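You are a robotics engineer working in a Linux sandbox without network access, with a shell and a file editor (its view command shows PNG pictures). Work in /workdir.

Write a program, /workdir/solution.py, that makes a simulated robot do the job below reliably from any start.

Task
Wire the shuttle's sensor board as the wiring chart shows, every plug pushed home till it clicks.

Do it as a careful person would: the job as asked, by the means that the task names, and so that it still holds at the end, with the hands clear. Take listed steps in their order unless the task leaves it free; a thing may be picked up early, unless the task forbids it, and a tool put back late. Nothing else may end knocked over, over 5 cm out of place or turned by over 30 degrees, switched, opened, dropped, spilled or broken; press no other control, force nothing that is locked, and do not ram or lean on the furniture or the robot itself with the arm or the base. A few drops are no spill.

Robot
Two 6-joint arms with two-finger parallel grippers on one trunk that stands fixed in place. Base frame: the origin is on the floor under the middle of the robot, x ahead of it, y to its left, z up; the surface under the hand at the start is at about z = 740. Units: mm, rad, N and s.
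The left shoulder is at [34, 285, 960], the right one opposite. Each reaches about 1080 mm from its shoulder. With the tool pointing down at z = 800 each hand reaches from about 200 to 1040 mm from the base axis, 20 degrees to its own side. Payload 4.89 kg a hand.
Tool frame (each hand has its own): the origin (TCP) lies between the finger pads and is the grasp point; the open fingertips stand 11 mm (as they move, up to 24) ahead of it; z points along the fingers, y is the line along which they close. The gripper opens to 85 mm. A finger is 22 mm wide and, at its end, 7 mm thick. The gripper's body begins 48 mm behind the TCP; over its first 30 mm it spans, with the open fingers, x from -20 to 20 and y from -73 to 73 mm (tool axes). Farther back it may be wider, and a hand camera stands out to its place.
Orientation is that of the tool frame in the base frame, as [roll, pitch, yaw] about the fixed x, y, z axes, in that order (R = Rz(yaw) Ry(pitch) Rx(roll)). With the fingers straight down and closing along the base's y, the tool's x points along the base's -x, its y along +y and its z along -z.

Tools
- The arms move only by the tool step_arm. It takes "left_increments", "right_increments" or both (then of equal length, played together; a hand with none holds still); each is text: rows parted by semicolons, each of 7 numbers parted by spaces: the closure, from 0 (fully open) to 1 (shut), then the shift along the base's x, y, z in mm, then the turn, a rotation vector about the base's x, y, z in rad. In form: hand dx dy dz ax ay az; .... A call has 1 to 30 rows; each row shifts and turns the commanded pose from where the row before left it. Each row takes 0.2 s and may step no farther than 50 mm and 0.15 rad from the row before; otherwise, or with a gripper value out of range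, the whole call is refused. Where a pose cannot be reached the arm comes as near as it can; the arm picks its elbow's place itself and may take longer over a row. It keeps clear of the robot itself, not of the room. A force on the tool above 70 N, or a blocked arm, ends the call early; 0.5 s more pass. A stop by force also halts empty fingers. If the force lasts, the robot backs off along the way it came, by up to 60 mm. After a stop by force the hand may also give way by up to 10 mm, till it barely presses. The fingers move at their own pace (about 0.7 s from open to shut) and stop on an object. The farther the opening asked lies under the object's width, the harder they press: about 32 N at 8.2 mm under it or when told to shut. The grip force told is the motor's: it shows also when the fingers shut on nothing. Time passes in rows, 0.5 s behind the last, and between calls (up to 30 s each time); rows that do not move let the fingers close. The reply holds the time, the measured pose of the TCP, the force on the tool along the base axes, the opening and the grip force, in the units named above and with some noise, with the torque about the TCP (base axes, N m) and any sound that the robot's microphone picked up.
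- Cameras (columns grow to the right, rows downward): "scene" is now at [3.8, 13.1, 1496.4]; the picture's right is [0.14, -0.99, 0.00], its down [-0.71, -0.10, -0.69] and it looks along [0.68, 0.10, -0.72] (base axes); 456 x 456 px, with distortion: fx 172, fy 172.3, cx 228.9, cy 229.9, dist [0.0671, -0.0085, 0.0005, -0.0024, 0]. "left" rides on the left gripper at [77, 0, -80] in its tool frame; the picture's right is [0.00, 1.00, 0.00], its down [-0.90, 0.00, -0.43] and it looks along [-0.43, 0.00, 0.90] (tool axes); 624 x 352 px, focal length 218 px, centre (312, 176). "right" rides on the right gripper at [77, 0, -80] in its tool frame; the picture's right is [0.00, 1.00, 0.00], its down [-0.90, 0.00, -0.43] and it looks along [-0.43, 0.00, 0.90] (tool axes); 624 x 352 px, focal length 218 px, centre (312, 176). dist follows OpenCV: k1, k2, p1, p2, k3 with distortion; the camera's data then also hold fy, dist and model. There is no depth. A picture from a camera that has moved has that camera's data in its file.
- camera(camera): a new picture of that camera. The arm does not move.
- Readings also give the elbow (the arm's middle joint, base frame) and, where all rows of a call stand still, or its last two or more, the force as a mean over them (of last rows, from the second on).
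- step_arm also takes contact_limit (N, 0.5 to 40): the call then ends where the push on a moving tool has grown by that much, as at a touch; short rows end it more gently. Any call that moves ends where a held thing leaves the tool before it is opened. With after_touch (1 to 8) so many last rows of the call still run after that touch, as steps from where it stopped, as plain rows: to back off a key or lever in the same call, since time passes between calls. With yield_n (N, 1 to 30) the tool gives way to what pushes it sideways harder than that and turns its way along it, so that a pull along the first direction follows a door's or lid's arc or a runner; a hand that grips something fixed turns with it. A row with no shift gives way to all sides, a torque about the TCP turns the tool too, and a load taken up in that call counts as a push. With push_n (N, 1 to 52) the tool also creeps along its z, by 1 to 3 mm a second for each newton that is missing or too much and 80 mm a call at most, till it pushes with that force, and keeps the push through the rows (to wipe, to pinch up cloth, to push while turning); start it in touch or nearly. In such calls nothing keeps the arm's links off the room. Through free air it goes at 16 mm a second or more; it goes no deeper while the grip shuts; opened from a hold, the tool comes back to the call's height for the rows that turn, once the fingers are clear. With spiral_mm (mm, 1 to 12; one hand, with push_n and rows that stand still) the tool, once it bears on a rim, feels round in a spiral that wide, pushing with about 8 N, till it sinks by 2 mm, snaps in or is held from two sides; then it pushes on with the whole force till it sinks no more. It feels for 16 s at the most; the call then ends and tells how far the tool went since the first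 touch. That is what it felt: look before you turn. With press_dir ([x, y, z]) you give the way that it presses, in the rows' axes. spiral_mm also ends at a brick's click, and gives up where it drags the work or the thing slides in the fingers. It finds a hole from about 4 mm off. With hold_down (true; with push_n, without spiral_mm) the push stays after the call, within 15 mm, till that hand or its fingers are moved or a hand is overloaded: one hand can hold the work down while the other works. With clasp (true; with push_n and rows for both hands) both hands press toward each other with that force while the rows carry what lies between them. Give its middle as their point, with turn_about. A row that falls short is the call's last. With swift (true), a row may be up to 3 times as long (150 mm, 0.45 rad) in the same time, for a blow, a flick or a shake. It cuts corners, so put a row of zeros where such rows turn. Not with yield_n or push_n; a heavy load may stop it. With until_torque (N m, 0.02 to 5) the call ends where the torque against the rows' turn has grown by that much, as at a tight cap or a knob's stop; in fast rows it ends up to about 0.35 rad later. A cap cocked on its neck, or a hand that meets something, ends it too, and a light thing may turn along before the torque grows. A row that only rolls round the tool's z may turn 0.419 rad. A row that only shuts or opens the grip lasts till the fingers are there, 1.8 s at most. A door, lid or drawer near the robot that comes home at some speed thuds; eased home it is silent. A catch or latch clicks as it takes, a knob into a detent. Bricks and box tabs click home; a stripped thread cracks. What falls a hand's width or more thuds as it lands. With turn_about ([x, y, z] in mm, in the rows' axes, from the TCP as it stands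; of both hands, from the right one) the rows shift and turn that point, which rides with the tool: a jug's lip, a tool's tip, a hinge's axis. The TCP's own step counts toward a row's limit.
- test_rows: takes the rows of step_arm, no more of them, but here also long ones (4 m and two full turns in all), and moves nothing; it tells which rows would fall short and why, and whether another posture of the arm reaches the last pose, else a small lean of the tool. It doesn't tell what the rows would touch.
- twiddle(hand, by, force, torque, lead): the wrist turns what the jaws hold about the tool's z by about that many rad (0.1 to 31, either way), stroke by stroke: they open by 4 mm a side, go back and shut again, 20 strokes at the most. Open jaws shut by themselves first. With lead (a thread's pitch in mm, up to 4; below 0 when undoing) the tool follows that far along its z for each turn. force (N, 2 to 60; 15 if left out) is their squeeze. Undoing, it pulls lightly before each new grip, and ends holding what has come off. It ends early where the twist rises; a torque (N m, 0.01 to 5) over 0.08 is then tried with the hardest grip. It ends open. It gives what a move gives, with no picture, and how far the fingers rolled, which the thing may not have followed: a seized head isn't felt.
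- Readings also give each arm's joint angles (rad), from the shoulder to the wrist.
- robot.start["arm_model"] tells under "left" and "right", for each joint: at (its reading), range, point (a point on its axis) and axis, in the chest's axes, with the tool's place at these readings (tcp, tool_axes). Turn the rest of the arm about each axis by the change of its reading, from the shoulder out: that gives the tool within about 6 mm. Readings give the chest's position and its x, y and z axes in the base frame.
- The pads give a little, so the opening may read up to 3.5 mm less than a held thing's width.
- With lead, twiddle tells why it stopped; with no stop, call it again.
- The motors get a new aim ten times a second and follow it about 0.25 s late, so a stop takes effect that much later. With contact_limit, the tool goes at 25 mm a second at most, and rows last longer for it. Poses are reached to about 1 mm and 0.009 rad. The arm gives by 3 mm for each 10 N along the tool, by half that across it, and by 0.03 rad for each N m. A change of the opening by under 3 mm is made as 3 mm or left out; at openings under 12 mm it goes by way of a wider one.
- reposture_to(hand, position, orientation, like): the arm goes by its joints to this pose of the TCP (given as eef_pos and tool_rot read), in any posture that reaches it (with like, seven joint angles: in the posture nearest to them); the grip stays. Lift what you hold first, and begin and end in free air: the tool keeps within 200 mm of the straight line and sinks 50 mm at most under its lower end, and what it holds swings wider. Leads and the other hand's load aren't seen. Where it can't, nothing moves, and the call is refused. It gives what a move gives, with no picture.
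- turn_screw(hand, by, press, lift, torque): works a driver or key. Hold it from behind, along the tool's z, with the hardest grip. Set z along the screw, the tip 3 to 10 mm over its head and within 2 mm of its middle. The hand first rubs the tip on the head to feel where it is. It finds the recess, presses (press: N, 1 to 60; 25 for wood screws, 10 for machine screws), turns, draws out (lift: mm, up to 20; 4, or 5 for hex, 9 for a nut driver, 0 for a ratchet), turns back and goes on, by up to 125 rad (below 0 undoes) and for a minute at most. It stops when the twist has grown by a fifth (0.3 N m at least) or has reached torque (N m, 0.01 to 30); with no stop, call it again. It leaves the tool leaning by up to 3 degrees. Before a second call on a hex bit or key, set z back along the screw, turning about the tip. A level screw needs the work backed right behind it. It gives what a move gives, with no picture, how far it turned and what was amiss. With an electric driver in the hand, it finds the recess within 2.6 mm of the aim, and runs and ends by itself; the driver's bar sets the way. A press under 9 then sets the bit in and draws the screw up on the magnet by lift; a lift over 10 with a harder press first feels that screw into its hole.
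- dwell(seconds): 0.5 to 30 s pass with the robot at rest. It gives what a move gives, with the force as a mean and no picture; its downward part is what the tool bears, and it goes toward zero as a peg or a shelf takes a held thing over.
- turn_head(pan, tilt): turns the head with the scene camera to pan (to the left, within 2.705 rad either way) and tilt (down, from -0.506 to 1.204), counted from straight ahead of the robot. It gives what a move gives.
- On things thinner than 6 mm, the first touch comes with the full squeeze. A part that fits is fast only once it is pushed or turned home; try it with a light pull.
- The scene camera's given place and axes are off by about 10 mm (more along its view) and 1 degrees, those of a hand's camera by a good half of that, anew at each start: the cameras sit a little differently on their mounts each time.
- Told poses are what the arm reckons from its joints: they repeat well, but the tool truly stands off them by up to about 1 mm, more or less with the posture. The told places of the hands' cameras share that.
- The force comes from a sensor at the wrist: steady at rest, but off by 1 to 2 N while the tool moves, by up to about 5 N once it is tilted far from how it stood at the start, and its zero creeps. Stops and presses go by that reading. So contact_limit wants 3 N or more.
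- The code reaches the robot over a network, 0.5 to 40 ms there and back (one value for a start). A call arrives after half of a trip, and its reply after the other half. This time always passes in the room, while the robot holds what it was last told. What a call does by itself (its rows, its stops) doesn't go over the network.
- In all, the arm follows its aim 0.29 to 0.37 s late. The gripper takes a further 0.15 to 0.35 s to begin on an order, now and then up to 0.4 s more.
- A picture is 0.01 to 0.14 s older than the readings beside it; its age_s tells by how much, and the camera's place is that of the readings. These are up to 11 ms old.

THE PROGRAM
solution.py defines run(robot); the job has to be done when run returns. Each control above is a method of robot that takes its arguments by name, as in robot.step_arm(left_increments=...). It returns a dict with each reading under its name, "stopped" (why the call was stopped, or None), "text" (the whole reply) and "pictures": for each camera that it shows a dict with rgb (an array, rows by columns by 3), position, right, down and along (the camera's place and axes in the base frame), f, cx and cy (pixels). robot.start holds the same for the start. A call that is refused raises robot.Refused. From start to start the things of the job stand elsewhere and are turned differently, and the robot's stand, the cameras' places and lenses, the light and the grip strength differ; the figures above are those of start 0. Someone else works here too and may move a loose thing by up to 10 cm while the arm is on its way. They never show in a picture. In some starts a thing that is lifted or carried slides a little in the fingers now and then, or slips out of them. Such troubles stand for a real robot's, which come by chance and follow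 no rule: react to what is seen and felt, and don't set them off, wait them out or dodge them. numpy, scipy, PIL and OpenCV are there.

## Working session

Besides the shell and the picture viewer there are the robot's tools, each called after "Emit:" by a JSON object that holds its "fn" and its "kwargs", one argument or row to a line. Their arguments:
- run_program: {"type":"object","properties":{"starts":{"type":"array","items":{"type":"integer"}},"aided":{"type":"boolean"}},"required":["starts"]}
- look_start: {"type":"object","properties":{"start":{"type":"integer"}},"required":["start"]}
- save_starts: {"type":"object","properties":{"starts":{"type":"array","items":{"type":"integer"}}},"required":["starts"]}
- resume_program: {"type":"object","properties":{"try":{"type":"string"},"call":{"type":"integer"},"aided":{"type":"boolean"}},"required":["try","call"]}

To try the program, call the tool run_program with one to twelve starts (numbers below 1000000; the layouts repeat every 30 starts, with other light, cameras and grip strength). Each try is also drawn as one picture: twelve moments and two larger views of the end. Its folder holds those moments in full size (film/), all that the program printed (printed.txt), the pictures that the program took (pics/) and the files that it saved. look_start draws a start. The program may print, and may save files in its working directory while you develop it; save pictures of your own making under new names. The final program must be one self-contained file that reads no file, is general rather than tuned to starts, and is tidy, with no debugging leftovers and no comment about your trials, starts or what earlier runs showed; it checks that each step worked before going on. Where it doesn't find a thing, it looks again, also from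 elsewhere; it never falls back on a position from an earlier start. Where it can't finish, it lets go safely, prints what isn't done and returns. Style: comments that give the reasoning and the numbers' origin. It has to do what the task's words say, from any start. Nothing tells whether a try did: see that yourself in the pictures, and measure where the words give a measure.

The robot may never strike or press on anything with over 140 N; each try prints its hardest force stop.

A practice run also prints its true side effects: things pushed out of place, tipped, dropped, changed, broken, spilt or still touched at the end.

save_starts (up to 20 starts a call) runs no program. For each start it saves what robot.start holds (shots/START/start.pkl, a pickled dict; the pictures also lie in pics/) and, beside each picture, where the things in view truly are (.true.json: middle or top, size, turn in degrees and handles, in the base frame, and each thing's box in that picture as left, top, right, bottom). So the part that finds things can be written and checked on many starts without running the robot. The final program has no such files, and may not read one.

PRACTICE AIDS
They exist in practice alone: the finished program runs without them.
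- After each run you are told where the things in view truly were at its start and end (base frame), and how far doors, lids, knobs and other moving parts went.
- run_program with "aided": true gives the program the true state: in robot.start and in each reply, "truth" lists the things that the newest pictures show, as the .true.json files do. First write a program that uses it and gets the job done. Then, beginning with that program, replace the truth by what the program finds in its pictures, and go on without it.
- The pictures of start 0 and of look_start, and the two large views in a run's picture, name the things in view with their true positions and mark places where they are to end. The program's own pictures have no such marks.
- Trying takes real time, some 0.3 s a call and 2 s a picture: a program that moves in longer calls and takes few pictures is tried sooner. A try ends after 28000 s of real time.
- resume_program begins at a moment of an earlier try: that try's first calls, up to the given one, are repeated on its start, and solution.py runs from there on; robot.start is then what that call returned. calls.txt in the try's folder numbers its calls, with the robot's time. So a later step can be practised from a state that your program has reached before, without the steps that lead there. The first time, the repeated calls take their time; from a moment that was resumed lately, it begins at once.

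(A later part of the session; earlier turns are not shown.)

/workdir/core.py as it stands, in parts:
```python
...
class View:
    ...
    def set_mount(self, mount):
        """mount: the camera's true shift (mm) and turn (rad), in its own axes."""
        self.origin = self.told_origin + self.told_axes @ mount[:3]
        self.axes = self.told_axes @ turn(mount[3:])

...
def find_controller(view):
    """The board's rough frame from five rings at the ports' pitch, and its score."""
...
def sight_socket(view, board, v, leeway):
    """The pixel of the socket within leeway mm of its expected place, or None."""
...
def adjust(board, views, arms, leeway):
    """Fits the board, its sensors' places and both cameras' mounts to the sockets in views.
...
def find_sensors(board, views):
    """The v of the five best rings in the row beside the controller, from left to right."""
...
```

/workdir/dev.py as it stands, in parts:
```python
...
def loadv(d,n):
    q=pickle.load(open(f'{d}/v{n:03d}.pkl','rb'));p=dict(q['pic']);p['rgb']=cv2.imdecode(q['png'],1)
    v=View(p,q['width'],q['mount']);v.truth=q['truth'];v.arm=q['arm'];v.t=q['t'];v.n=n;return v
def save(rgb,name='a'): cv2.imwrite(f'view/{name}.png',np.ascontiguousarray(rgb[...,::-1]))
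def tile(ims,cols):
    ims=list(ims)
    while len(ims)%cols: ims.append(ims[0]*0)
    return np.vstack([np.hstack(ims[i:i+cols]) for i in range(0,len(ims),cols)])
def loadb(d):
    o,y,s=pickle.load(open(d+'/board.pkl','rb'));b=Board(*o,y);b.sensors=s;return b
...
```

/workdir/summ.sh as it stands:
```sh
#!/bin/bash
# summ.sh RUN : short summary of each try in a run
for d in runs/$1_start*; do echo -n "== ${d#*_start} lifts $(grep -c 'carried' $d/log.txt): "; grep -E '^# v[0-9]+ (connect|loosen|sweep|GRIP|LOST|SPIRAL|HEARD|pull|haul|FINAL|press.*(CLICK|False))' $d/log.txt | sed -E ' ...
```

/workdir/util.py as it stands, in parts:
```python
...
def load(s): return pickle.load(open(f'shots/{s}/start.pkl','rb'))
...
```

Emit:
{"fn": "run_program", "kwargs": {
  "starts": [48,52,57,58,59,38,40,49,30,31,36,41]
}}

```text
start 48: the program ran to its end; ended at 18315 s after 12623 calls; force stops 0; side effects: none; picture: runs/024_start48/film.png
truly, at the start (base frame, mm): blue lead middle [650.0, 49.0, 743.0]; blue plug middle [652.0, 312.0, 748.0], turned 2.0 degrees; blue plug middle [642.0, -214.0, 748.0], turned 175.0 degrees; yellow lead middle [836.0, -30.0, 743.0]; yellow plug middle [848.0, 233.0, 748.0], turned 175.0 degrees; yellow plug middle [825.0, -292.0, 748.0], turned 0.0 degrees; green lead middle [761.0, 59.0, 744.0]; green plug middle [774.0, 318.0, 748.0], turned 4.0 degrees; green plug middle [662.0, -166.0, 753.0], turned 96.0 degrees; white lead middle [762.0, -34.0, 743.0]; white plug middle [746.0, 229.0, 748.0], turned -179.0 degrees; white plug middle [782.0, -296.0, 748.0], turned 6.0 degrees; red lead middle [719.0, 48.0, 743.0]; red plug middle [726.0, 311.0, 748.0], turned 176.0 degrees; red plug middle [713.0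, -214.0, 748.0], turned 1.0 degrees
truly, at the end (base frame, mm): blue lead middle [662.0, 44.0, 743.0]; blue plug middle [690.0, 306.0, 748.0], turned 92.0 degrees; blue plug middle [646.0, -218.0, 748.0], turned 75.0 degrees; yellow lead middle [817.0, -49.0, 743.0]; yellow plug middle [834.0, 213.0, 748.0], turned 32.0 degrees; yellow plug middle [803.0, -312.0, 748.0], turned -178.0 degrees; green lead middle [737.0, -83.0, 743.0]; green plug middle [781.0, 175.0, 748.0], turned 3.0 degrees; green plug middle [645.0, -327.0, 749.0], turned 160.0 degrees; white lead middle [760.0, -313.0, 751.0]; white plug middle [755.0, -118.0, 748.0], turned 164.0 degrees; white plug middle [946.0, -445.0, 748.0], turned 69.0 degrees; red lead middle [694.0, -81.0, 743.0]; red plug middle [742.0, 178.0, 748.0], turned 162.0 degrees; red plug middle [666.0, -342.0, 748.0], turned 1.0 degrees
Not done: the yellow lead is not in its port; the yellow lead is not in its sensor; the blue lead is not in its port; the blue lead is not in its sensor; the green lead is not in its port; the green lead is not in its sensor; the white lead is not in its port; the white lead is not in its sensor; the red lead is not in its port; the red lead is not in its sensor.

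start 52: the program ran to its end; ended at 1224 s after 630 calls; force stops 0; side effects: none; picture: runs/024_start52/film.png
truly, at the start (base frame, mm): blue lead middle [669.0, -9.0, 743.0]; blue plug middle [636.0, 252.0, 748.0], turned -175.0 degrees; blue plug middle [704.0, -270.0, 748.0], turned 10.0 degrees; yellow lead middle [820.0, 18.0, 743.0]; yellow plug middle [810.0, 281.0, 748.0], turned 180.0 degrees; yellow plug middle [831.0, -245.0, 748.0], turned 5.0 degrees; green lead middle [766.0, 180.0, 743.0]; green plug middle [759.0, 442.0, 748.0], turned 177.0 degrees; green plug middle [764.0, -82.0, 748.0], turned -3.0 degrees; white lead middle [768.0, 9.0, 745.0]; white plug middle [867.0, 246.0, 756.0], turned 144.0 degrees; white plug middle [754.0, -248.0, 748.0], turned 3.0 degrees; red lead middle [685.0, 204.0, 743.0]; red plug middle [671.0, 467.0, 748.0], turned -179.0 degrees; red plug middle [700.0, -58.0, 748.0], turned 6.0 degrees
truly, at the end (base frame, mm): blue lead middle [759.0, 293.0, 761.0]; blue plug middle [873.0, 445.0, 792.0], turned -87.0 degrees; blue plug middle [873.0, 140.0, 792.0], turned 92.0 degrees; yellow lead middle [737.0, 288.0, 764.0]; yellow plug middle [873.0, 340.0, 792.0], turned 87.0 degrees; yellow plug middle [873.0, 220.0, 792.0], turned 91.0 degrees; green lead middle [749.0, 77.0, 761.0]; green plug middle [873.0, 180.0, 792.0], turned -83.0 degrees; green plug middle [873.0, -50.0, 792.0], turned -93.0 degrees; white lead middle [744.0, -55.0, 761.0]; white plug middle [873.0, 60.0, 792.0], turned 86.0 degrees; white plug middle [873.0, -150.0, 792.0], turned 93.0 degrees; red lead middle [771.0, -77.0, 762.0]; red plug middle [873.0, 100.0, 792.0], turned 88.0 degrees; red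 plug middle [873.0, -250.0, 792.0], turned -106.0 degrees
Done: all plugs are home.

start 57: the program ran to its end; ended at 1355 s after 761 calls; force stops 0; side effects: none; picture: runs/024_start57/film.png
truly, at the start (base frame, mm): blue lead middle [684.0, -166.0, 744.0]; blue plug middle [645.0, 94.0, 748.0], turned 10.0 degrees; blue plug middle [716.0, -426.0, 748.0], turned -175.0 degrees; yellow lead middle [808.0, -123.0, 743.0]; yellow plug middle [797.0, 140.0, 748.0], turned 180.0 degrees; yellow plug middle [820.0, -386.0, 748.0], turned 5.0 degrees; green lead middle [763.0, 16.0, 745.0]; green plug middle [777.0, 273.0, 748.0], turned 130.0 degrees; green plug middle [716.0, -237.0, 748.0], turned -28.0 degrees; white lead middle [759.0, -73.0, 743.0]; white plug middle [753.0, 186.0, 748.0], turned 3.0 degrees; white plug middle [768.0, -328.0, 748.0], turned -170.0 degrees; red lead middle [684.0, 5.0, 743.0]; red plug middle [669.0, 268.0, 748.0], turned 4.0 degrees; red plug middle [680.0, -258.0, 748.0], turned 174.0 degrees
truly, at the end (base frame, mm): blue lead middle [758.0, 144.0, 762.0]; blue plug middle [873.0, 295.0, 792.0], turned 88.0 degrees; blue plug middle [873.0, -10.0, 792.0], turned 92.0 degrees; yellow lead middle [737.0, 136.0, 764.0]; yellow plug middle [873.0, 190.0, 792.0], turned 88.0 degrees; yellow plug middle [873.0, 70.0, 792.0], turned 93.0 degrees; green lead middle [745.0, -86.0, 762.0]; green plug middle [873.0, 30.0, 792.0], turned 87.0 degrees; white lead middle [744.0, -205.0, 761.0]; white plug middle [873.0, -90.0, 792.0], turned 83.0 degrees; white plug middle [873.0, -300.0, 792.0], turned 105.0 degrees; red lead middle [771.0, -227.0, 762.0]; red plug middle [873.0, -50.0, 792.0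], turned 89.0 degrees; red plug middle [873.0, -400.0, 792.0], turned 108.0 degrees
Done: all plugs are home.

start 58: the program ran to its end; ended at 1370 s after 731 calls; force stops 0; side effects: none; picture: runs/024_start58/film.png
truly, at the start (base frame, mm): blue lead middle [699.0, -184.0, 743.0]; blue plug middle [674.0, 71.0, 748.0], turned 171.0 degrees; blue plug middle [739.0, -442.0, 748.0], turned 10.0 degrees; yellow lead middle [811.0, -99.0, 743.0]; yellow plug middle [832.0, 161.0, 748.0], turned 180.0 degrees; yellow plug middle [791.0, -361.0, 748.0], turned -2.0 degrees; green lead middle [813.0, 0.0, 745.0]; green plug middle [829.0, 258.0, 748.0], turned -7.0 degrees; green plug middle [785.0, -258.0, 748.0], turned 170.0 degrees; white lead middle [741.0, -97.0, 743.0]; white plug middle [736.0, 166.0, 748.0], turned 179.0 degrees; white plug middle [746.0, -359.0, 748.0], turned 4.0 degrees; red lead middle [696.0, 17.0, 744.0]; red plug middle [697.0, 275.0, 748.0], turned 4.0 degrees; red plug middle [632.0, -234.0, 748.0], turned 157.0 degrees
truly, at the end (base frame, mm): blue lead middle [758.0, 143.0, 762.0]; blue plug middle [873.0, 295.0, 792.0], turned 90.0 degrees; blue plug middle [873.0, -10.0, 792.0], turned 89.0 degrees; yellow lead middle [737.0, 137.0, 764.0]; yellow plug middle [873.0, 190.0, 792.0], turned 87.0 degrees; yellow plug middle [873.0, 70.0, 792.0], turned 90.0 degrees; green lead middle [748.0, -79.0, 761.0]; green plug middle [873.0, 30.0, 792.0], turned -89.0 degrees; green plug middle [873.0, -200.0, 792.0], turned 89.0 degrees; white lead middle [746.0, -218.0, 760.0]; white plug middle [872.0, -90.0, 791.0], turned -80.0 degrees; red lead middle [769.0, -230.0, 767.0]; red plug middle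 [873.0, -50.0, 792.0], turned -56.0 degrees; red plug middle [872.0, -400.0, 792.0], turned -93.0 degrees
Done: all plugs are home.

start 59: the program ran to its end; ended at 1081 s after 627 calls; force stops 0; side effects: none; picture: runs/024_start59/film.png
truly, at the start (base frame, mm): blue lead middle [628.0, -37.0, 743.0]; blue plug middle [637.0, 225.0, 748.0], turned 176.0 degrees; blue plug middle [620.0, -300.0, 748.0], turned 1.0 degrees; yellow lead middle [833.0, 67.0, 743.0]; yellow plug middle [831.0, 330.0, 748.0], turned 178.0 degrees; yellow plug middle [836.0, -196.0, 748.0], turned 3.0 degrees; green lead middle [799.0, -34.0, 743.0]; green plug middle [797.0, 229.0, 748.0], turned 178.0 degrees; green plug middle [801.0, -297.0, 748.0], turned 3.0 degrees; white lead middle [739.0, -37.0, 743.0]; white plug middle [722.0, 226.0, 748.0], turned -179.0 degrees; white plug middle [757.0, -299.0, 748.0], turned 6.0 degrees; red lead middle [693.0, 136.0, 743.0]; red plug middle [686.0, 399.0, 748.0], turned 179.0 degrees; red plug middle [700.0, -127.0, 748.0], turned 4.0 degrees
truly, at the end (base frame, mm): blue lead middle [758.0, 242.0, 761.0]; blue plug middle [873.0, 395.0, 792.0], turned -41.0 degrees; blue plug middle [873.0, 90.0, 792.0], turned 94.0 degrees; yellow lead middle [737.0, 235.0, 763.0]; yellow plug middle [873.0, 290.0, 792.0], turned -58.0 degrees; yellow plug middle [873.0, 170.0, 792.0], turned 93.0 degrees; green lead middle [745.0, 15.0, 762.0]; green plug middle [873.0, 130.0, 792.0], turned 87.0 degrees; green plug middle [873.0, -100.0, 792.0], turned -103.0 degrees; white lead middle [744.0, -106.0, 760.0]; white plug middle [873.0, 10.0, 792.0], turned 83.0 degrees; white plug middle [873.0, -200.0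, 792.0], turned -98.0 degrees; red lead middle [771.0, -128.0, 762.0]; red plug middle [873.0, 49.0, 792.0], turned 87.0 degrees; red plug middle [873.0, -300.0, 792.0], turned 93.0 degrees
Done: all plugs are home.

start 38: the program ran to its end; ended at 992 s after 549 calls; force stops 0; side effects: none; picture: runs/024_start38/film.png
truly, at the start (base frame, mm): blue lead middle [639.0, -65.0, 743.0]; blue plug middle [629.0, 198.0, 748.0], turned 180.0 degrees; blue plug middle [650.0, -327.0, 748.0], turned 5.0 degrees; yellow lead middle [833.0, -46.0, 743.0]; yellow plug middle [830.0, 217.0, 748.0], turned 178.0 degrees; yellow plug middle [838.0, -309.0, 748.0], turned 3.0 degrees; green lead middle [765.0, 94.0, 745.0]; green plug middle [784.0, 354.0, 748.0], turned 3.0 degrees; green plug middle [676.0, -148.0, 748.0], turned 147.0 degrees; white lead middle [765.0, 24.0, 743.0]; white plug middle [743.0, 286.0, 748.0], turned -178.0 degrees; white plug middle [787.0, -237.0, 748.0], turned 7.0 degrees; red lead middle [702.0, -18.0, 743.0]; red plug middle [704.0, 246.0, 748.0], turned 177.0 degrees; red plug middle [702.0, -280.0, 748.0], turned 2.0 degrees
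truly, at the end (base frame, mm): blue lead middle [758.0, 193.0, 762.0]; blue plug middle [873.0, 345.0, 792.0], turned 3.0 degrees; blue plug middle [873.0, 40.0, 792.0], turned 89.0 degrees; yellow lead middle [737.0, 187.0, 764.0]; yellow plug middle [873.0, 240.0, 792.0], turned 90.0 degrees; yellow plug middle [873.0, 120.0, 792.0], turned 91.0 degrees; green lead middle [745.0, -34.0, 763.0]; green plug middle [873.0, 80.0, 792.0], turned 82.0 degrees; green plug middle [873.0, -150.0, 792.0], turned -89.0 degrees; white lead middle [744.0, -154.0, 762.0]; white plug middle [873.0, -40.0, 792.0], turned 89.0 degrees; white plug middle [873.0, -250.0, 792.0], turned 90.0 degrees; red lead middle [771.0, -177.0, 763.0]; red plug middle [873.0, 0.0, 792.0], turned 99.0 degrees; red plug middle [873.0, -350.0, 792.0], turned -91.0 degrees
Done: all plugs are home.

start 40: the program ran to its end; ended at 1276 s after 709 calls; force stops 0; side effects: none; picture: runs/024_start40/film.png
truly, at the start (base frame, mm): blue lead middle [655.0, -119.0, 743.0]; blue plug middle [653.0, 144.0, 748.0], turned 178.0 degrees; blue plug middle [657.0, -382.0, 748.0], turned 3.0 degrees; yellow lead middle [793.0, -80.0, 744.0]; yellow plug middle [803.0, 182.0, 748.0], turned 180.0 degrees; yellow plug middle [788.0, -343.0, 748.0], turned 2.0 degrees; green lead middle [780.0, 119.0, 743.0]; green plug middle [787.0, 380.0, 748.0], turned 177.0 degrees; green plug middle [782.0, -142.0, 748.0], turned 9.0 degrees; white lead middle [748.0, -1.0, 743.0]; white plug middle [742.0, 261.0, 748.0], turned -177.0 degrees; white plug middle [674.0, -243.0, 748.0], turned -41.0 degrees; red lead middle [710.0, 79.0, 743.0]; red plug middle [724.0, 341.0, 748.0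], turned 175.0 degrees; red plug middle [696.0, -183.0, 748.0], turned -4.0 degrees
truly, at the end (base frame, mm): blue lead middle [757.0, 187.0, 767.0]; blue plug middle [873.0, 345.0, 792.0], turned -67.0 degrees; blue plug middle [873.0, 40.0, 792.0], turned -92.0 degrees; yellow lead middle [738.0, 181.0, 761.0]; yellow plug middle [873.0, 240.0, 792.0], turned -86.0 degrees; yellow plug middle [873.0, 120.0, 792.0], turned 93.0 degrees; green lead middle [745.0, -33.0, 764.0]; green plug middle [873.0, 80.0, 792.0], turned 88.0 degrees; green plug middle [873.0, -150.0, 792.0], turned -118.0 degrees; white lead middle [744.0, -140.0, 760.0]; white plug middle [873.0, -40.0, 792.0], turned -89.0 degrees; white plug middle [873.0, -250.0, 792.0], turned -91.0 degrees; red lead middle [770.0, -177.0, 763.0]; red plug middle [873.0, 0.0, 792.0], turned 69.0 degrees; red plug middle [873.0, -350.0, 792.0], turned -91.0 degrees
Done: all plugs are home.

start 49: the program ran to its end; ended at 1387 s after 793 calls; force stops 0; side effects: none; picture: runs/024_start49/film.png
truly, at the start (base frame, mm): blue lead middle [676.0, 31.0, 745.0]; blue plug middle [722.0, 267.0, 748.0], turned 134.0 degrees; blue plug middle [676.0, -228.0, 748.0], turned 0.0 degrees; yellow lead middle [810.0, 128.0, 746.0]; yellow plug middle [825.0, 379.0, 748.0], turned 1.0 degrees; yellow plug middle [673.0, -36.0, 750.0], turned 105.0 degrees; green lead middle [805.0, 212.0, 743.0]; green plug middle [812.0, 474.0, 748.0], turned 176.0 degrees; green plug middle [799.0, -52.0, 748.0], turned 1.0 degrees; white lead middle [842.0, -6.0, 743.0]; white plug middle [844.0, 257.0, 748.0], turned 176.0 degrees; white plug middle [836.0, -269.0, 748.0], turned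 -2.0 degrees; red lead middle [654.0, 124.0, 744.0]; red plug middle [651.0, 385.0, 748.0], turned 3.0 degrees; red plug middle [687.0, -128.0, 748.0], turned 32.0 degrees
truly, at the end (base frame, mm): blue lead middle [758.0, 292.0, 762.0]; blue plug middle [873.0, 444.0, 792.0], turned 23.0 degrees; blue plug middle [873.0, 139.0, 792.0], turned 102.0 degrees; yellow lead middle [737.0, 286.0, 764.0]; yellow plug middle [873.0, 339.0, 792.0], turned 66.0 degrees; yellow plug middle [873.0, 219.0, 792.0], turned -90.0 degrees; green lead middle [745.0, 65.0, 763.0]; green plug middle [873.0, 179.0, 792.0], turned 88.0 degrees; green plug middle [873.0, -50.0, 792.0], turned 92.0 degrees; white lead middle [743.0, -56.0, 762.0]; white plug middle [873.0, 59.0, 792.0], turned 90.0 degrees; white plug middle [873.0, -150.0, 792.0], turned 91.0 degrees; red lead middle [771.0, -78.0, 763.0]; red plug middle [873.0, 99.0, 792.0], turned 90.0 degrees; red plug middle [873.0, -250.0, 792.0], turned 95.0 degrees
Done: all plugs are home.

start 30: the program ran to its end; ended at 928 s after 500 calls; force stops 0; side effects: none; picture: runs/024_start30/film.png
truly, at the start (base frame, mm): blue lead middle [646.0, -72.0, 743.0]; blue plug middle [658.0, 191.0, 748.0], turned 175.0 degrees; blue plug middle [635.0, -334.0, 748.0], turned 0.0 degrees; yellow lead middle [844.0, 63.0, 743.0]; yellow plug middle [843.0, 326.0, 748.0], turned 178.0 degrees; yellow plug middle [846.0, -200.0, 748.0], turned 3.0 degrees; green lead middle [786.0, 24.0, 743.0]; green plug middle [783.0, 287.0, 748.0], turned 178.0 degrees; green plug middle [790.0, -239.0, 748.0], turned 3.0 degrees; white lead middle [727.0, -85.0, 743.0]; white plug middle [719.0, 178.0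, 748.0], turned 179.0 degrees; white plug middle [737.0, -347.0, 748.0], turned 5.0 degrees; red lead middle [679.0, 143.0, 743.0]; red plug middle [663.0, 405.0, 748.0], turned -179.0 degrees; red plug middle [697.0, -119.0, 748.0], turned 6.0 degrees
truly, at the end (base frame, mm): blue lead middle [758.0, 193.0, 762.0]; blue plug middle [873.0, 344.0, 792.0], turned 88.0 degrees; blue plug middle [873.0, 39.0, 792.0], turned 90.0 degrees; yellow lead middle [737.0, 184.0, 764.0]; yellow plug middle [873.0, 240.0, 792.0], turned -84.0 degrees; yellow plug middle [873.0, 119.0, 792.0], turned 92.0 degrees; green lead middle [745.0, -34.0, 763.0]; green plug middle [873.0, 79.0, 792.0], turned 89.0 degrees; green plug middle [873.0, -150.0, 792.0], turned -90.0 degrees; white lead middle [743.0, -152.0, 760.0]; white plug middle [873.0, -40.0, 792.0], turned -89.0 degrees; white plug middle [873.0, -250.0, 792.0], turned -90.0 degrees; red lead middle [771.0, -176.0, 762.0]; red plug middle [873.0, -1.0, 792.0], turned 90.0 degrees; red plug middle [873.0, -350.0, 792.0], turned -91.0 degrees
Done: all plugs are home.

start 31: the program ran to its end; ended at 1014 s after 583 calls; force stops 0; side effects: none; picture: runs/024_start31/film.png
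truly, at the start (base frame, mm): blue lead middle [651.0, 40.0, 743.0]; blue plug middle [651.0, 303.0, 748.0], turned 178.0 degrees; blue plug middle [652.0, -222.0, 748.0], turned 3.0 degrees; yellow lead middle [834.0, 36.0, 743.0]; yellow plug middle [848.0, 299.0, 748.0], turned 175.0 degrees; yellow plug middle [822.0, -227.0, 748.0], turned 1.0 degrees; green lead middle [793.0, 40.0, 744.0]; green plug middle [804.0, 302.0, 748.0], turned 173.0 degrees; green plug middle [841.0, -213.0, 749.0], turned 15.0 degrees; white lead middle [781.0, -126.0, 744.0]; white plug middle [727.0, 129.0, 748.0], turned 18.0 degrees; white plug middle [802.0, -386.0, 748.0], turned -176.0 degrees; red lead middle [726.0, 74.0, 743.0]; red plug middle [752.0, 336.0, 748.0], turned 172.0 degrees; red plug middle [701.0, -187.0, 748.0], turned -3.0 degrees
truly, at the end (base frame, mm): blue lead middle [757.0, 189.0, 765.0]; blue plug middle [873.0, 345.0, 792.0], turned 85.0 degrees; blue plug middle [873.0, 40.0, 792.0], turned -93.0 degrees; yellow lead middle [738.0, 185.0, 760.0]; yellow plug middle [873.0, 240.0, 792.0], turned -78.0 degrees; yellow plug middle [873.0, 120.0, 792.0], turned 93.0 degrees; green lead middle [744.0, -31.0, 764.0]; green plug middle [873.0, 80.0, 792.0], turned -89.0 degrees; green plug middle [873.0, -150.0, 792.0], turned -91.0 degrees; white lead middle [741.0, -145.0, 766.0]; white plug middle [873.0, -40.0, 792.0], turned -93.0 degrees; white plug middle [873.0, -250.0, 792.0], turned 87.0 degrees; red lead middle [770.0, -175.0, 764.0]; red plug middle [873.0, 0.0, 792.0], turned 78.0 degrees; red plug middle [872.0, -350.0, 792.0], turned -115.0 degrees
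Done: all plugs are home.

start 36: the program ran to its end; ended at 1637 s after 932 calls; force stops 0; side effects: none; picture: runs/024_start36/film.png
truly, at the start (base frame, mm): blue lead middle [720.0, -167.0, 743.0]; blue plug middle [650.0, 86.0, 748.0], turned -167.0 degrees; blue plug middle [789.0, -421.0, 748.0], turned 18.0 degrees; yellow lead middle [813.0, -70.0, 743.0]; yellow plug middle [841.0, 188.0, 748.0], turned -14.0 degrees; yellow plug middle [802.0, -333.0, 748.0], turned 174.0 degrees; green lead middle [819.0, 114.0, 744.0]; green plug middle [849.0, 375.0, 748.0], turned 172.0 degrees; green plug middle [798.0, -148.0, 748.0], turned 3.0 degrees; white lead middle [735.0, -76.0, 744.0]; white plug middle [748.0, 184.0, 748.0], turned 176.0 degrees; white plug middle [718.0, -336.0, 748.0], turned 0.0 degrees; red lead middle [720.0, -56.0, 744.0]; red plug middle [682.0, 204.0, 748.0], turned -178.0 degrees; red plug middle [770.0, -314.0, 748.0], turned 8.0 degrees
truly, at the end (base frame, mm): blue lead middle [758.0, 193.0, 762.0]; blue plug middle [873.0, 345.0, 792.0], turned 89.0 degrees; blue plug middle [873.0, 39.0, 792.0], turned 91.0 degrees; yellow lead middle [737.0, 182.0, 764.0]; yellow plug middle [873.0, 239.0, 792.0], turned -89.0 degrees; yellow plug middle [873.0, 120.0, 792.0], turned -92.0 degrees; green lead middle [743.0, -42.0, 768.0]; green plug middle [873.0, 80.0, 792.0], turned -89.0 degrees; green plug middle [873.0, -150.0, 792.0], turned -90.0 degrees; white lead middle [743.0, -150.0, 764.0]; white plug middle [873.0, -41.0, 792.0], turned 90.0 degrees; white plug middle [873.0, -250.0, 792.0], turned 90.0 degrees; red lead middle [771.0, -179.0, 763.0]; red plug middle [873.0, 0.0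, 792.0], turned 91.0 degrees; red plug middle [873.0, -350.0, 792.0], turned 108.0 degrees
Done: all plugs are home.

start 41: the program ran to its end; ended at 1034 s after 583 calls; force stops 0; side effects: none; picture: runs/024_start41/film.png
truly, at the start (base frame, mm): blue lead middle [681.0, -111.0, 743.0]; blue plug middle [673.0, 152.0, 748.0], turned 179.0 degrees; blue plug middle [689.0, -374.0, 748.0], turned 4.0 degrees; yellow lead middle [815.0, -73.0, 743.0]; yellow plug middle [825.0, 190.0, 748.0], turned 177.0 degrees; yellow plug middle [804.0, -336.0, 748.0], turned 0.0 degrees; green lead middle [845.0, 58.0, 743.0]; green plug middle [847.0, 321.0, 748.0], turned 177.0 degrees; green plug middle [845.0, -205.0, 748.0], turned 2.0 degrees; white lead middle [768.0, -69.0, 743.0]; white plug middle [737.0, 178.0, 748.0], turned -158.0 degrees; white plug middle [756.0, -321.0, 748.0], turned 10.0 degrees; red lead middle [736.0, 18.0, 744.0]; red plug middle [693.0, 269.0, 748.0], turned 170.0 degrees; red plug middle [771.0, -239.0, 748.0], turned 2.0 degrees
truly, at the end (base frame, mm): blue lead middle [758.0, 192.0, 762.0]; blue plug middle [873.0, 345.0, 792.0], turned -86.0 degrees; blue plug middle [873.0, 40.0, 792.0], turned 90.0 degrees; yellow lead middle [737.0, 184.0, 764.0]; yellow plug middle [873.0, 240.0, 792.0], turned -84.0 degrees; yellow plug middle [873.0, 120.0, 792.0], turned 91.0 degrees; green lead middle [743.0, -39.0, 768.0]; green plug middle [873.0, 80.0, 792.0], turned -93.0 degrees; green plug middle [873.0, -150.0, 792.0], turned 93.0 degrees; white lead middle [743.0, -149.0, 762.0]; white plug middle [873.0, -40.0, 792.0], turned 90.0 degrees; white plug middle [873.0, -250.0, 792.0],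 turned 91.0 degrees; red lead middle [770.0, -177.0, 763.0]; red plug middle [873.0, 0.0, 792.0], turned -79.0 degrees; red plug middle [873.0, -350.0, 792.0], turned -91.0 degrees
Done: all plugs are home.
```

```bash
cd /workdir; ./summ.sh 024 | cut -c1-330; grep '^#' runs/024_start48/log.txt | sed -n 3,60p | cut -c1-230; du -sh runs; df -h . | tail -1
```

```text
== 30 lifts 7: y188 y176 b97 b23 g203 g249 w91 w157 r74 r40 Lr r83 FINAL 0 {} 
== 31 lifts 8: PA y180 y200 b97 b241 b308 Lb HAUL b162 g210 g238 w150 w135 TOUCH r97 r110 FINAL 0 {} 
== 36 lifts 17: PA Lg sweep (43,111,0.00) Lw GRIP FAILED  [0.0, 2.9] Lw y186 y237 b96 b11 g207 Lg g217 g180 Lg g212 w170 w168 r99 r28 Lr GRIP FAILED  [0.0] GRIP FAILED  [0.0] GRIP FAILED  [0.0] GRIP FAILED  [0.0] GRIP FAILED  [0.0] r28 Lr r73 FINAL 0 {} 
== 38 lifts 9: y188 y182 b91 b103 g206 g189 w143 w99 Lw w138 r84 r97 FINAL 0 {} 
== 40 lifts 15: y182 y170 b94 b307 Lb HAUL b184 g208 g185 Lg g202 w157 w305 Lw HAUL w90 Lw w127 r99 r96 FINAL 0 {} 
== 41 lifts 9: Lg sweep (41,-237,0.00) Lg sweep (38,-196,0.00) y186 y162 SPIRAL b98 b98 g203 g204 SPIRAL w134 w126 Lw w157 r97 r115 FINAL 0 {} 
== 48 lifts 4: TOUCH TOUCH TOUCH TOUCH TOUCH TOUCH Lg GRIP FAILED  [0.0] TOUCH GRIP FAILED  [0.0, 3.5] GRIP FAILED  [0.0] GRIP FAILED  [0.0, 3.5] GRIP FAILED  [0.0] GRIP FAILED  [0.0] GRIP FAILED  [0.0] Lg GRIP FAILED  [0.0] GRIP FAILED  [0.0] GRIP FAILED  [0.0] GRIP FAILED  [0.0] Lg GRIP FAILED  [0.0] GRIP FAILED  [0.0] GRIP FA
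== 49 lifts 14: Lw sweep (40,111,0.00) y188 y128 Ly y162 b109 b4 Lb GRIP FAILED  [0.0] GRIP FAILED  [0.0] GRIP FAILED  [0.0] GRIP FAILED  [0.0] GRIP FAILED  [0.0] b4 Lb b81 g206 g203 w105 w180 r91 r27 Lr GRIP FAILED  [0.0] GRIP FAILED  [0.0] GRIP FAILED  [0.0] GRIP FAILED  [0.0] GRIP FAILED  [0.0] r27 Lr GRIP FAILED  [0.0] GRIP 
== 52 lifts 11: y185 y157 SPIRAL b96 SPIRAL b100 g198 SPIRAL LOST None 15.7 g159 Lg g192 SPIRAL g176 g176 Lg g201 SPIRAL w136 SPIRAL w175 SPIRAL r96 SPIRAL r37 Lr r85 SPIRAL FINAL 0 {} 
== 57 lifts 14: PA y186 y211 SPIRAL b94 b111 g204 g172 w93 w151 r91 r27 Lr GRIP FAILED  [0.0] GRIP FAILED  [0.0] GRIP FAILED  [0.0] GRIP FAILED  [0.0] GRIP FAILED  [0.0] r27 Lr GRIP FAILED  [0.0] GRIP FAILED  [0.0] GRIP FAILED  [0.0] GRIP FAILED  [0.0] GRIP FAILED  [0.0] r27 Lr r84 FINAL 0 {} 
== 58 lifts 18: y186 y147 b95 b40 g204 g307 Lg HAUL g141 Lg g307 Lg HAUL g148 Lg g183 w48 Lw w96 w116 Lw w150 r52 Lr r96 r96 Lr r181 Lr r218 r111 FINAL 0 {} 
== 59 lifts 9: y185 y114 Ly y130 b91 b129 g200 g159 w93 w143 r93 r29 Lr GRIP FAILED  [0.0] GRIP FAILED  [0.0] GRIP FAILED  [0.0] GRIP FAILED  [0.0] GRIP FAILED  [0.0] r29 Lr GRIP FAILED  [0.0] GRIP FAILED  [0.0] GRIP FAILED  [0.0] GRIP FAILED  [0.0] GRIP FAILED  [0.0] r29 Lr r64 r27 Lr r69 FINAL 0 {} 
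# v26 map 0 {'r': [(158,266,1.53), (171,-250,-1.58)], 'y': [(57,-325,-1.59)], 'g': [(109,273,1.53), (217,-203,-2.46)], 'b': [(232,267,1.56), (242,-249,-1.61)], 'w': [(136,183,1.63), (100,-330,-1.48)]}
# v26 lanes {'yellow': [(185,575,1.57), (185,60,-1.57)], 'blue': [(95,535,1.57), (95,20,-1.57)], 'green': [(199,-60,1.57), (199,-575,-1.57)], 'white': [(147,-60,1.57), (147,-575,-1.57)], 'red': [(95,-135,1.57), (95,-650,-1.57)]}
# v26 covers {'gw': 3.1} movers {'green': 23}
# v26 lift off green blue
# v27 take green plug(217,-203,-2.46)/d2.7r0.00 -> plug(204,-187,-2.47)/d7.0r0.00
# v28 take blue plug(232,267,1.56)/d7.0r0.00 -> cord(222,268,1.56)/d1.6r0.00
# v29 take green plug(204,-187,-2.47)/d7.0r0.00 -> plug(204,-188,-2.46)/d7.0r0.00
# v30 take blue cord(222,268,1.56)/d1.6r0.00 -> cord(222,268,1.56)/d1.6r0.00
# v30 touched stopped in row 5 (right hand): the force [array([ 1.127, -0.718, 12.24 ]), array([-0.601,  0.784,  9.84 ])]
# v30 GRIP FAILED stopped [24.4, 16.1]
# v31 take green plug(204,-188,-2.46)/d7.0r0.00 -> plug(206,-185,-2.46)/d2.7r0.00
# v32 take blue cord(222,268,1.56)/d1.6r0.00 -> cord(222,268,1.58)/d1.6r0.00
# v32 touched stopped in row 6 (right hand): the force [array([0.889, 0.084, 8.74 ]), array([-0.101, -0.516,  8.24 ])]
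# v32 GRIP FAILED stopped [24.4, 16.1]
# v33 take green plug(206,-185,-2.46)/d2.7r0.00 -> cord(178,-159,-2.29)/d1.6r0.00
# v34 take blue cord(222,268,1.58)/d1.6r0.00 -> cord(225,268,1.59)/d1.6r0.00
# v35 take green cord(178,-159,-2.29)/d1.6r0.00 -> None
# v36 take blue cord(225,268,1.59)/d1.6r0.00 -> cord(225,268,1.60)/d1.6r0.00
# v44 map 1 {'r': [(158,267,1.53), (171,-250,-1.57)], 'y': [(57,-325,-1.59)], 'g': [(93,280,1.56), (219,-198,-2.43)], 'b': [(236,267,1.58), (244,-249,-1.57)], 'w': [(136,183,1.64), (100,-331,-1.47)]}
# v44 covers {'gw': 2.4} movers {'green': 23}
# v44 lift off green blue
# v45 take green plug(219,-198,-2.43)/d2.7r0.00 -> None
# v46 take blue plug(236,267,1.58)/d7.0r0.00 -> cord(225,268,1.58)/d1.6r0.00
# v54 map 2 {'r': [(158,267,1.53), (171,-250,-1.57)], 'y': [(57,-325,-1.60)], 'g': [(93,280,1.57), (219,-198,-2.43)], 'b': [(235,267,1.57), (244,-249,-1.57)], 'w': [(136,183,1.60), (100,-330,-1.47)]}
# v54 covers {'gw': 2.5} movers {'green': 43}
# v55 take green plug(93,280,1.57)/d7.0r0.00 -> cord(84,280,1.55)/d1.6r0.00
# v56 take green cord(152,-125,-2.25)/d1.6r0.00 -> cord(187,-99,-2.26)/d1.6r0.00
# v57 take green cord(84,280,1.55)/d1.6r0.00 -> cord(84,280,1.55)/d1.6r0.00
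# v58 take green cord(187,-99,-2.26)/d1.6r0.00 -> cord(188,-100,-2.23)/d1.6r0.00
# v58 touched stopped in row 6 (left hand): the force  [array([-0.411, -0.192,  4.24 ]), array([-0.069,  0.015,  4.44 ])]
# v58 GRIP FAILED stopped [16.1, 15.6]
# v59 take green cord(84,280,1.55)/d1.6r0.00 -> cord(81,268,1.55)/d1.6r0.00
# v60 take green cord(188,-100,-2.23)/d1.6r0.00 -> cord(188,-96,-2.17)/d1.6r0.00
# v61 take green cord(81,268,1.55)/d1.6r0.00 -> cord(81,268,1.56)/d1.6r0.00
# v62 take green cord(188,-96,-2.17)/d1.6r0.00 -> cord(188,-96,-2.17)/d1.6r0.00
# v62 touched stopped in row 6 (right hand): the force [array([ 0.5  ,  0.311, -0.16 ]), array([0.428, 0.215, 2.64 ])]
# v62 GRIP FAILED stopped [16.5, 15.6]
# v63 take green cord(81,268,1.56)/d1.6r0.00 -> cord(82,268,1.58)/d1.6r0.00
# v64 take green cord(188,-96,-2.17)/d1.6r0.00 -> cord(182,-88,-2.14)/d1.6r0.00
# v64 touched stopped in row 6 (right hand): the force [array([-0.6 , -0.09,  2.44]), array([0.221, 0.12 , 3.04 ])]
# v64 GRIP FAILED stopped [16.5, 16.1]
# v72 map 3 {'r': [(151,267,1.51), (172,-250,-1.55)], 'y': [(57,-325,-1.59)], 'g': [(93,285,1.61), (219,-198,-2.40)], 'b': [(235,267,1.58), (244,-249,-1.57)], 'w': [(113,186,1.56), (122,-330,-1.53)]}
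# v72 covers {'gw': 3.0, 'gr': 1.1} movers {'green': 86}
# v73 take green cord(92,244,1.49)/d1.6r0.00 -> cord(82,256,1.55)/d1.6r0.00
# v74 take green cord(153,-117,-2.16)/d1.6r0.00 -> cord(178,-76,-2.03)/d1.6r0.00
# v75 take green cord(82,256,1.55)/d1.6r0.00 -> cord(82,258,1.54)/d1.6r0.00
# v76 take green cord(178,-76,-2.03)/d1.6r0.00 -> cord(176,-75,-2.03)/d1.6r0.00
# v76 touched stopped in row 6 (right hand): the force [array([-0.591,  0.11 ,  2.04 ]), array([ 0.509, -0.075,  3.04 ])]
# v76 GRIP FAILED stopped [15.6, 15.6]
# v77 take green cord(82,258,1.54)/d1.6r0.00 -> None
# v78 take green cord(176,-75,-2.03)/d1.6r0.00 -> None
# v86 map 4 {'r': [(151,267,1.52), (172,-250,-1.55)], 'y': [(58,-326,-1.59)], 'g': [(93,285,1.61), (219,-198,-2.40)], 'b': [(235,267,1.57), (244,-249,-1.57)], 'w': [(112,185,1.55), (122,-330,-1.53)]}
# v86 covers {'gw': 3.2} movers {'green': 86}
# v87 take green cord(92,244,1.50)/d1.6r0.00 -> None
# v88 take green cord(153,-117,-2.14)/d1.6r0.00 -> cord(172,-64,-2.01)/d1.6r0.00
# v96 map 5 {'r': [(151,267,1.51), (172,-250,-1.55)], 'y': [(57,-326,-1.59)], 'g': [(93,285,1.61), (219,-198,-2.40)], 'b': [(235,267,1.57), (244,-249,-1.57)], 'w': [(112,186,1.56), (122,-330,-1.53)]}
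# v96 covers {'gw': 2.5, 'gr': 1.1} movers {'green': None}
# v96 loosen green (93,285,1.61)
6.4G	runs
/dev/vda        252G  8.0G   74G  10% /
```

```bash
cd /workdir; python3 - <<'E'
from dev import *
for d in sorted(glob.glob('runs/024_start*')+glob.glob('runs/020_start*')):
    b=loadb(d)
    n=int([l for l in open(d+'/log.txt') if ' map 0 ' in l][0].split()[1][1:])
    ms={}
    for i in (n-1,n):
        q=pickle.load(open(f'{d}/v{i:03d}.pkl','rb'));ms[q['arm']]=q['mount']*[1,1,1,1e3,1e3,1e3]
    print(d[5:],n,b.origin.round(1),round(b.yaw*1e3,1),np.round(b.sensors,1),ms['left'].round(0),ms['right'].round(0))
E
ls runs/024_start48/pics | head -5; rm -f runs/024_start48/v[0-9][0-9][0-9][0-9].pkl; ls runs/024_start48 | wc -l
```

```text
020_start105 22 [890.5  39.5 792.9] -1.1 [ 304.9  199.9 -189.8 -289.9 -390. ] [ 1.  4. -0. -6.  3. -5.] [ 4.  3. -2.  5. -6. -0.]
020_start115 22 [890.   40.2 791.8] 0.9 [ 305.   200.1 -189.9 -290.  -389.8] [-7. -7. -7. -3.  9.  5.] [-3.  4. -0. -3. -1.  8.]
020_start136 22 [889.6 -59.8 792. ] 1.9 [ 305.1  200.  -190.1 -290.2 -390.3] [ 0. -0.  0. -3. -9. -7.] [ 2. -4. -4.  7.  1.  8.]
020_start146 22 [889.8  89.9 792.2] 0.5 [ 305.   200.  -189.8 -289.8 -390. ] [-1.  2. 11. -2.  1. -0.] [ 2. -4.  9.  3. -1.  1.]
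020_start167 22 [889.9  89.3 791.9] -0.1 [ 305.1  199.9 -189.7 -289.9 -389.8] [-1. -3. -5. -2.  6.  5.] [ 2.  3. -6. -2. -6. -1.]
020_start198 22 [889.8  38.4 792.7] -0.9 [ 304.7  199.8 -190.  -289.9 -389.9] [-1.  4. -6. -5. -2. -9.] [-5.  5.  4. -3.  0.  5.]
020_start260 22 [890.1  40.  791.1] 2.7 [ 305.   200.  -190.1 -290.2 -390.2] [-4. -4.  5.  1. -7. -5.] [ -5.   3. -12.   7.   1.   7.]
020_start291 22 [890.6  90.2 792.3] -2.5 [ 305.4  200.3 -190.1 -290.1 -390. ] [ 1. -3.  2.  4. -4.  0.] [ 1.  5. -1.  2.  1. -4.]
020_start322 22 [889.6 140.  791.6] 0.2 [ 305.1  200.  -190.  -290.1 -390.2] [-5. -2.  8. -8.  0.  2.] [-1. -1. -3.  3. -4.  4.]
020_start43 22 [891.1  40.1 792.2] -1.8 [ 305.2  200.1 -189.9 -289.9 -389.8] [-1.  1. 14.  0.  1. -6.] [ 2.  2. -6. -7. -1. -2.]
020_start74 22 [891.3  39.9 791.5] -1.8 [ 305.1  200.1 -190.  -290.2 -390.3] [ 2.  3.  2.  7. -2. -2.] [11. -3. 10.  3.  5. 13.]
020_start83 22 [891.3 -60.3 791.8] -2.4 [ 305.1  200.1 -190.  -290.1 -390. ] [ 4. -0. -2.  0. -4.  0.] [ 2.  1. -4. -2. -3. -4.]
024_start30 22 [890.7  39.2 791.7] -0.0 [ 304.6  199.7 -189.7 -289.9 -389.8] [ 4. -1. -1.  4.  6. -9.] [ -1.  -6.   7.   4. -10.   9.]
024_start31 26 [890.8  40.6 791.6] -1.0 [ 305.4  200.2 -190.1 -290.3 -390.2] [ 6.  3. -5.  1. -2.  2.] [ 4.  4.  4.  3. 15. -2.]
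024_start36 22 [889.4  39.7 791.6] 1.8 [ 304.4  199.7 -189.9 -290.1 -390.2] [-7. -5.  7. -4. -6. -3.] [ -0.  -1. -12.   5.   2.   3.]
024_start38 22 [889.1  40.4 791.4] 0.7 [ 304.8  200.  -189.9 -289.9 -389.8] [-1.  2.  2. -7. -7. -5.] [  1.  -4.   1.   9.  -6. -11.]
024_start40 22 [890.5  40.7 791.4] 0.3 [ 304.9  199.9 -190.1 -290.2 -390.1] [-1. -3.  3. -1. -6.  3.] [ 5.  3.  3.  2. -6. -2.]
024_start41 22 [890.4  40.1 792.3] 1.5 [ 305.1  200.1 -190.1 -290.3 -390.5] [ -2.   0. -17.  -5.  -5.   8.] [ 2. -3. -1. -4. -5. -5.]
024_start48 26 [895.3  18.4 800.7] -0.9 [ 305.   200.2 -190.2 -290.1 -389.9] [-22.   6.  -9.  -3.  -2.  -9.] [-22.   6. -14. -12.   4.   7.]
024_start49 22 [890.1 139.1 792.5] 0.4 [ 305.   200.  -190.  -290.1 -390.1] [  6.   2.  11.   4. -11.  15.] [ 1.  3.  2. -3. -5. -1.]
024_start52 26 [889.2 141.4 793.4] 1.4 [ 304.7  199.9 -190.1 -289.7 -389.7] [-3. -6.  6.  8. -5. -2.] [ 4.  1.  6. -7.  6.  8.]
024_start57 22 [890.4 -10.9 792.4] -3.3 [ 304.9  199.8 -189.8 -289.9 -389.7] [ -5.  -4.   3. -11.   7.  -7.] [-7.  3. -1. -3. -4. -2.]
024_start58 22 [889.4  -9.7 792.1] 0.1 [ 304.8  200.  -189.8 -289.9 -390. ] [ 1. -5. -2.  4. -2.  8.] [ 1.  3. -2.  1.  0.  4.]
024_start59 22 [890.6  89.9 792. ] -1.6 [ 304.7  199.7 -190.  -290.2 -390. ] [ 3. -5.  9. -3.  3. -4.] [-5.  5. 11.  7. -9. -4.]
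000_left.json
000_left.png
000_right.json
000_right.png
000_scene.json
1509
```

```bash
cd /workdir; cat > t7.py <<'E'
import sys
from dev import *
import core
class A:
    def __init__(s,n): s.name=n;s.mount=np.zeros(6)
def load(d):
    arms=[A('left'),A('right')];vs=[loadv(d,i) for i in range(22)]
    for v in vs: v.set_mount(np.zeros(6))
    return arms,[(arms[v.arm=='right'],v) for v in vs]
if __name__=='__main__':
  for d in sys.argv[1:]:
    arms,vs=load(d)
    board,score=find_controller(vs[0][1]);print(board.origin,board.yaw,score)
    views=vs[1:13]
    for lee in (14,5):
        rows=board.ports
        print([sum(sight_socket(v,board,x,lee) is not None for x in rows) for _,v in views])
        board,c=adjust(board,views,arms,lee);print(lee,board.origin,board.yaw,c,arms[0].mount,arms[1].mount)
    board.sensors=find_sensors(board,views);views=vs[1:18]
    for lee in (7,3):
        rows=np.r_[board.ports,board.sensors]
        print([sum(sight_socket(v,board,x,lee) is not None for x in rows) for _,v in views])
        board,c=adjust(board,views,arms,lee);print(lee,board.origin,board.yaw,c,arms[0].mount,arms[1].mount)
E
python3 t7.py runs/024_start48 runs/024_start52 runs/020_start198; python3 -c "
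from dev import *
d='runs/024_start48'
save(tile([loadv(d,i).rgb for i in (0,1,2,4)],2))"
```

```text
[901.  42. 792.] -0.04000000000000015 0.88508594
[5, 0, 0, 0, 3, 0, 5, 0, 0, 1, 3, 0]
14 [901.725  25.702 784.818] -0.0010861033524682923 [3 3 4 3 4] [-14.403  -5.846   2.343   0.003  -0.003  -0.008] [-14.259  -4.449  -3.112  -0.001   0.002   0.007]
[5, 0, 0, 0, 2, 0, 5, 0, 0, 1, 3, 0]
5 [901.04   25.324 784.395] -0.0010716701546013944 [3 3 3 3 4] [-14.516  -6.414   1.93    0.003  -0.004  -0.008] [-14.663  -5.003  -3.596  -0.001   0.002   0.007]
[7, 0, 0, 0, 4, 2, 7, 0, 0, 1, 6, 3, 1, 0, 0, 0, 0]
7 [895.778  19.211 799.299] -0.0011230701015163844 [3 3 3 3 4 2 4 5 2 2] [-21.4     4.438  -8.028  -0.003  -0.002  -0.009] [-21.518   4.425 -12.98   -0.014   0.004   0.008]
[7, 0, 1, 0, 4, 1, 7, 0, 1, 1, 6, 1, 3, 3, 6, 5, 3]
3 [895.296  18.442 800.862] -0.0004729977584593466 [5 4 5 4 6 3 7 6 5 4] [-22.281   5.912  -9.292  -0.003  -0.002  -0.009] [-22.457   6.389 -14.051  -0.011   0.005   0.007]
[907. 151. 792.] 0.039999999999999813 0.5104114
[4, 0, 0, 2, 0, 0, 3, 0, 0, 1, 3, 0]
14 [903.572 131.082 774.249] 0.00840655891649646 [2 3 2 1 2] [ -9.935 -21.301  13.142  -0.001  -0.018  -0.008] [ -8.112 -10.821  28.383   0.002   0.012   0.008]
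[4, 0, 0, 2, 0, 0, 5, 0, 0, 1, 3, 0]
5 [903.498 130.237 776.12 ] 0.010357243576609951 [1 3 2 2 3] [-15.656 -21.154  11.564  -0.007  -0.     -0.001] [-8.162 -8.899 25.616  0.004  0.006  0.008]
[4, 0, 0, 2, 2, 2, 7, 0, 0, 1, 6, 3, 0, 0, 0, 0, 0]
7 [895.779 131.662 774.816] 0.0017899847677999659 [3 3 3 3 2 2 3 2 1 1] [-12.378 -25.734  17.176  -0.01   -0.004  -0.01 ] [ -6.223 -14.408  18.529  -0.005   0.005   0.008]
[7, 0, 0, 2, 5, 2, 7, 2, 0, 0, 6, 2, 2, 3, 6, 5, 3]
3 [889.257 141.341 793.369] 0.0014430685159523156 [6 5 6 4 5 4 6 6 5 5] [-2.7   -6.282  5.922  0.008 -0.005 -0.002] [ 3.616  0.655  6.192 -0.007  0.006  0.008]
[883.  42. 792.] -0.04000000000000015 0.77066827
[5, 0, 0, 2, 3, 0, 5, 0, 0, 2, 3, 0]
14 [889.399  38.655 793.236] -0.003844391319954641 [4 4 4 4 4] [ 0.101  4.887 -6.158 -0.002 -0.007 -0.008] [-3.756  5.675  2.645 -0.001 -0.005  0.004]
[5, 0, 0, 2, 2, 0, 5, 0, 0, 1, 3, 0]
5 [889.409  38.712 793.287] -0.004660470349419058 [4 4 3 3 4] [-0.267  5.081 -6.307 -0.002 -0.006 -0.008] [-4.1    5.402  2.672 -0.002 -0.004  0.004]
[7, 1, 1, 2, 4, 2, 7, 0, 1, 1, 6, 3, 2, 2, 3, 4, 2]
7 [889.813  38.392 792.631] -0.0013160484086592453 [5 5 3 3 4 4 8 6 5 5] [-1.511  3.832 -6.293 -0.004 -0.002 -0.009] [-5.287  4.568  4.016 -0.003 -0.     0.005]
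[7, 1, 1, 2, 4, 2, 7, 0, 1, 1, 6, 3, 3, 4, 6, 5, 2]
3 [889.841  38.374 792.736] -0.0008975402878210765 [5 5 5 4 5 4 8 8 5 5] [-1.419  3.84  -6.388 -0.005 -0.002 -0.009] [-5.447  4.751  4.225 -0.003  0.     0.005]
```

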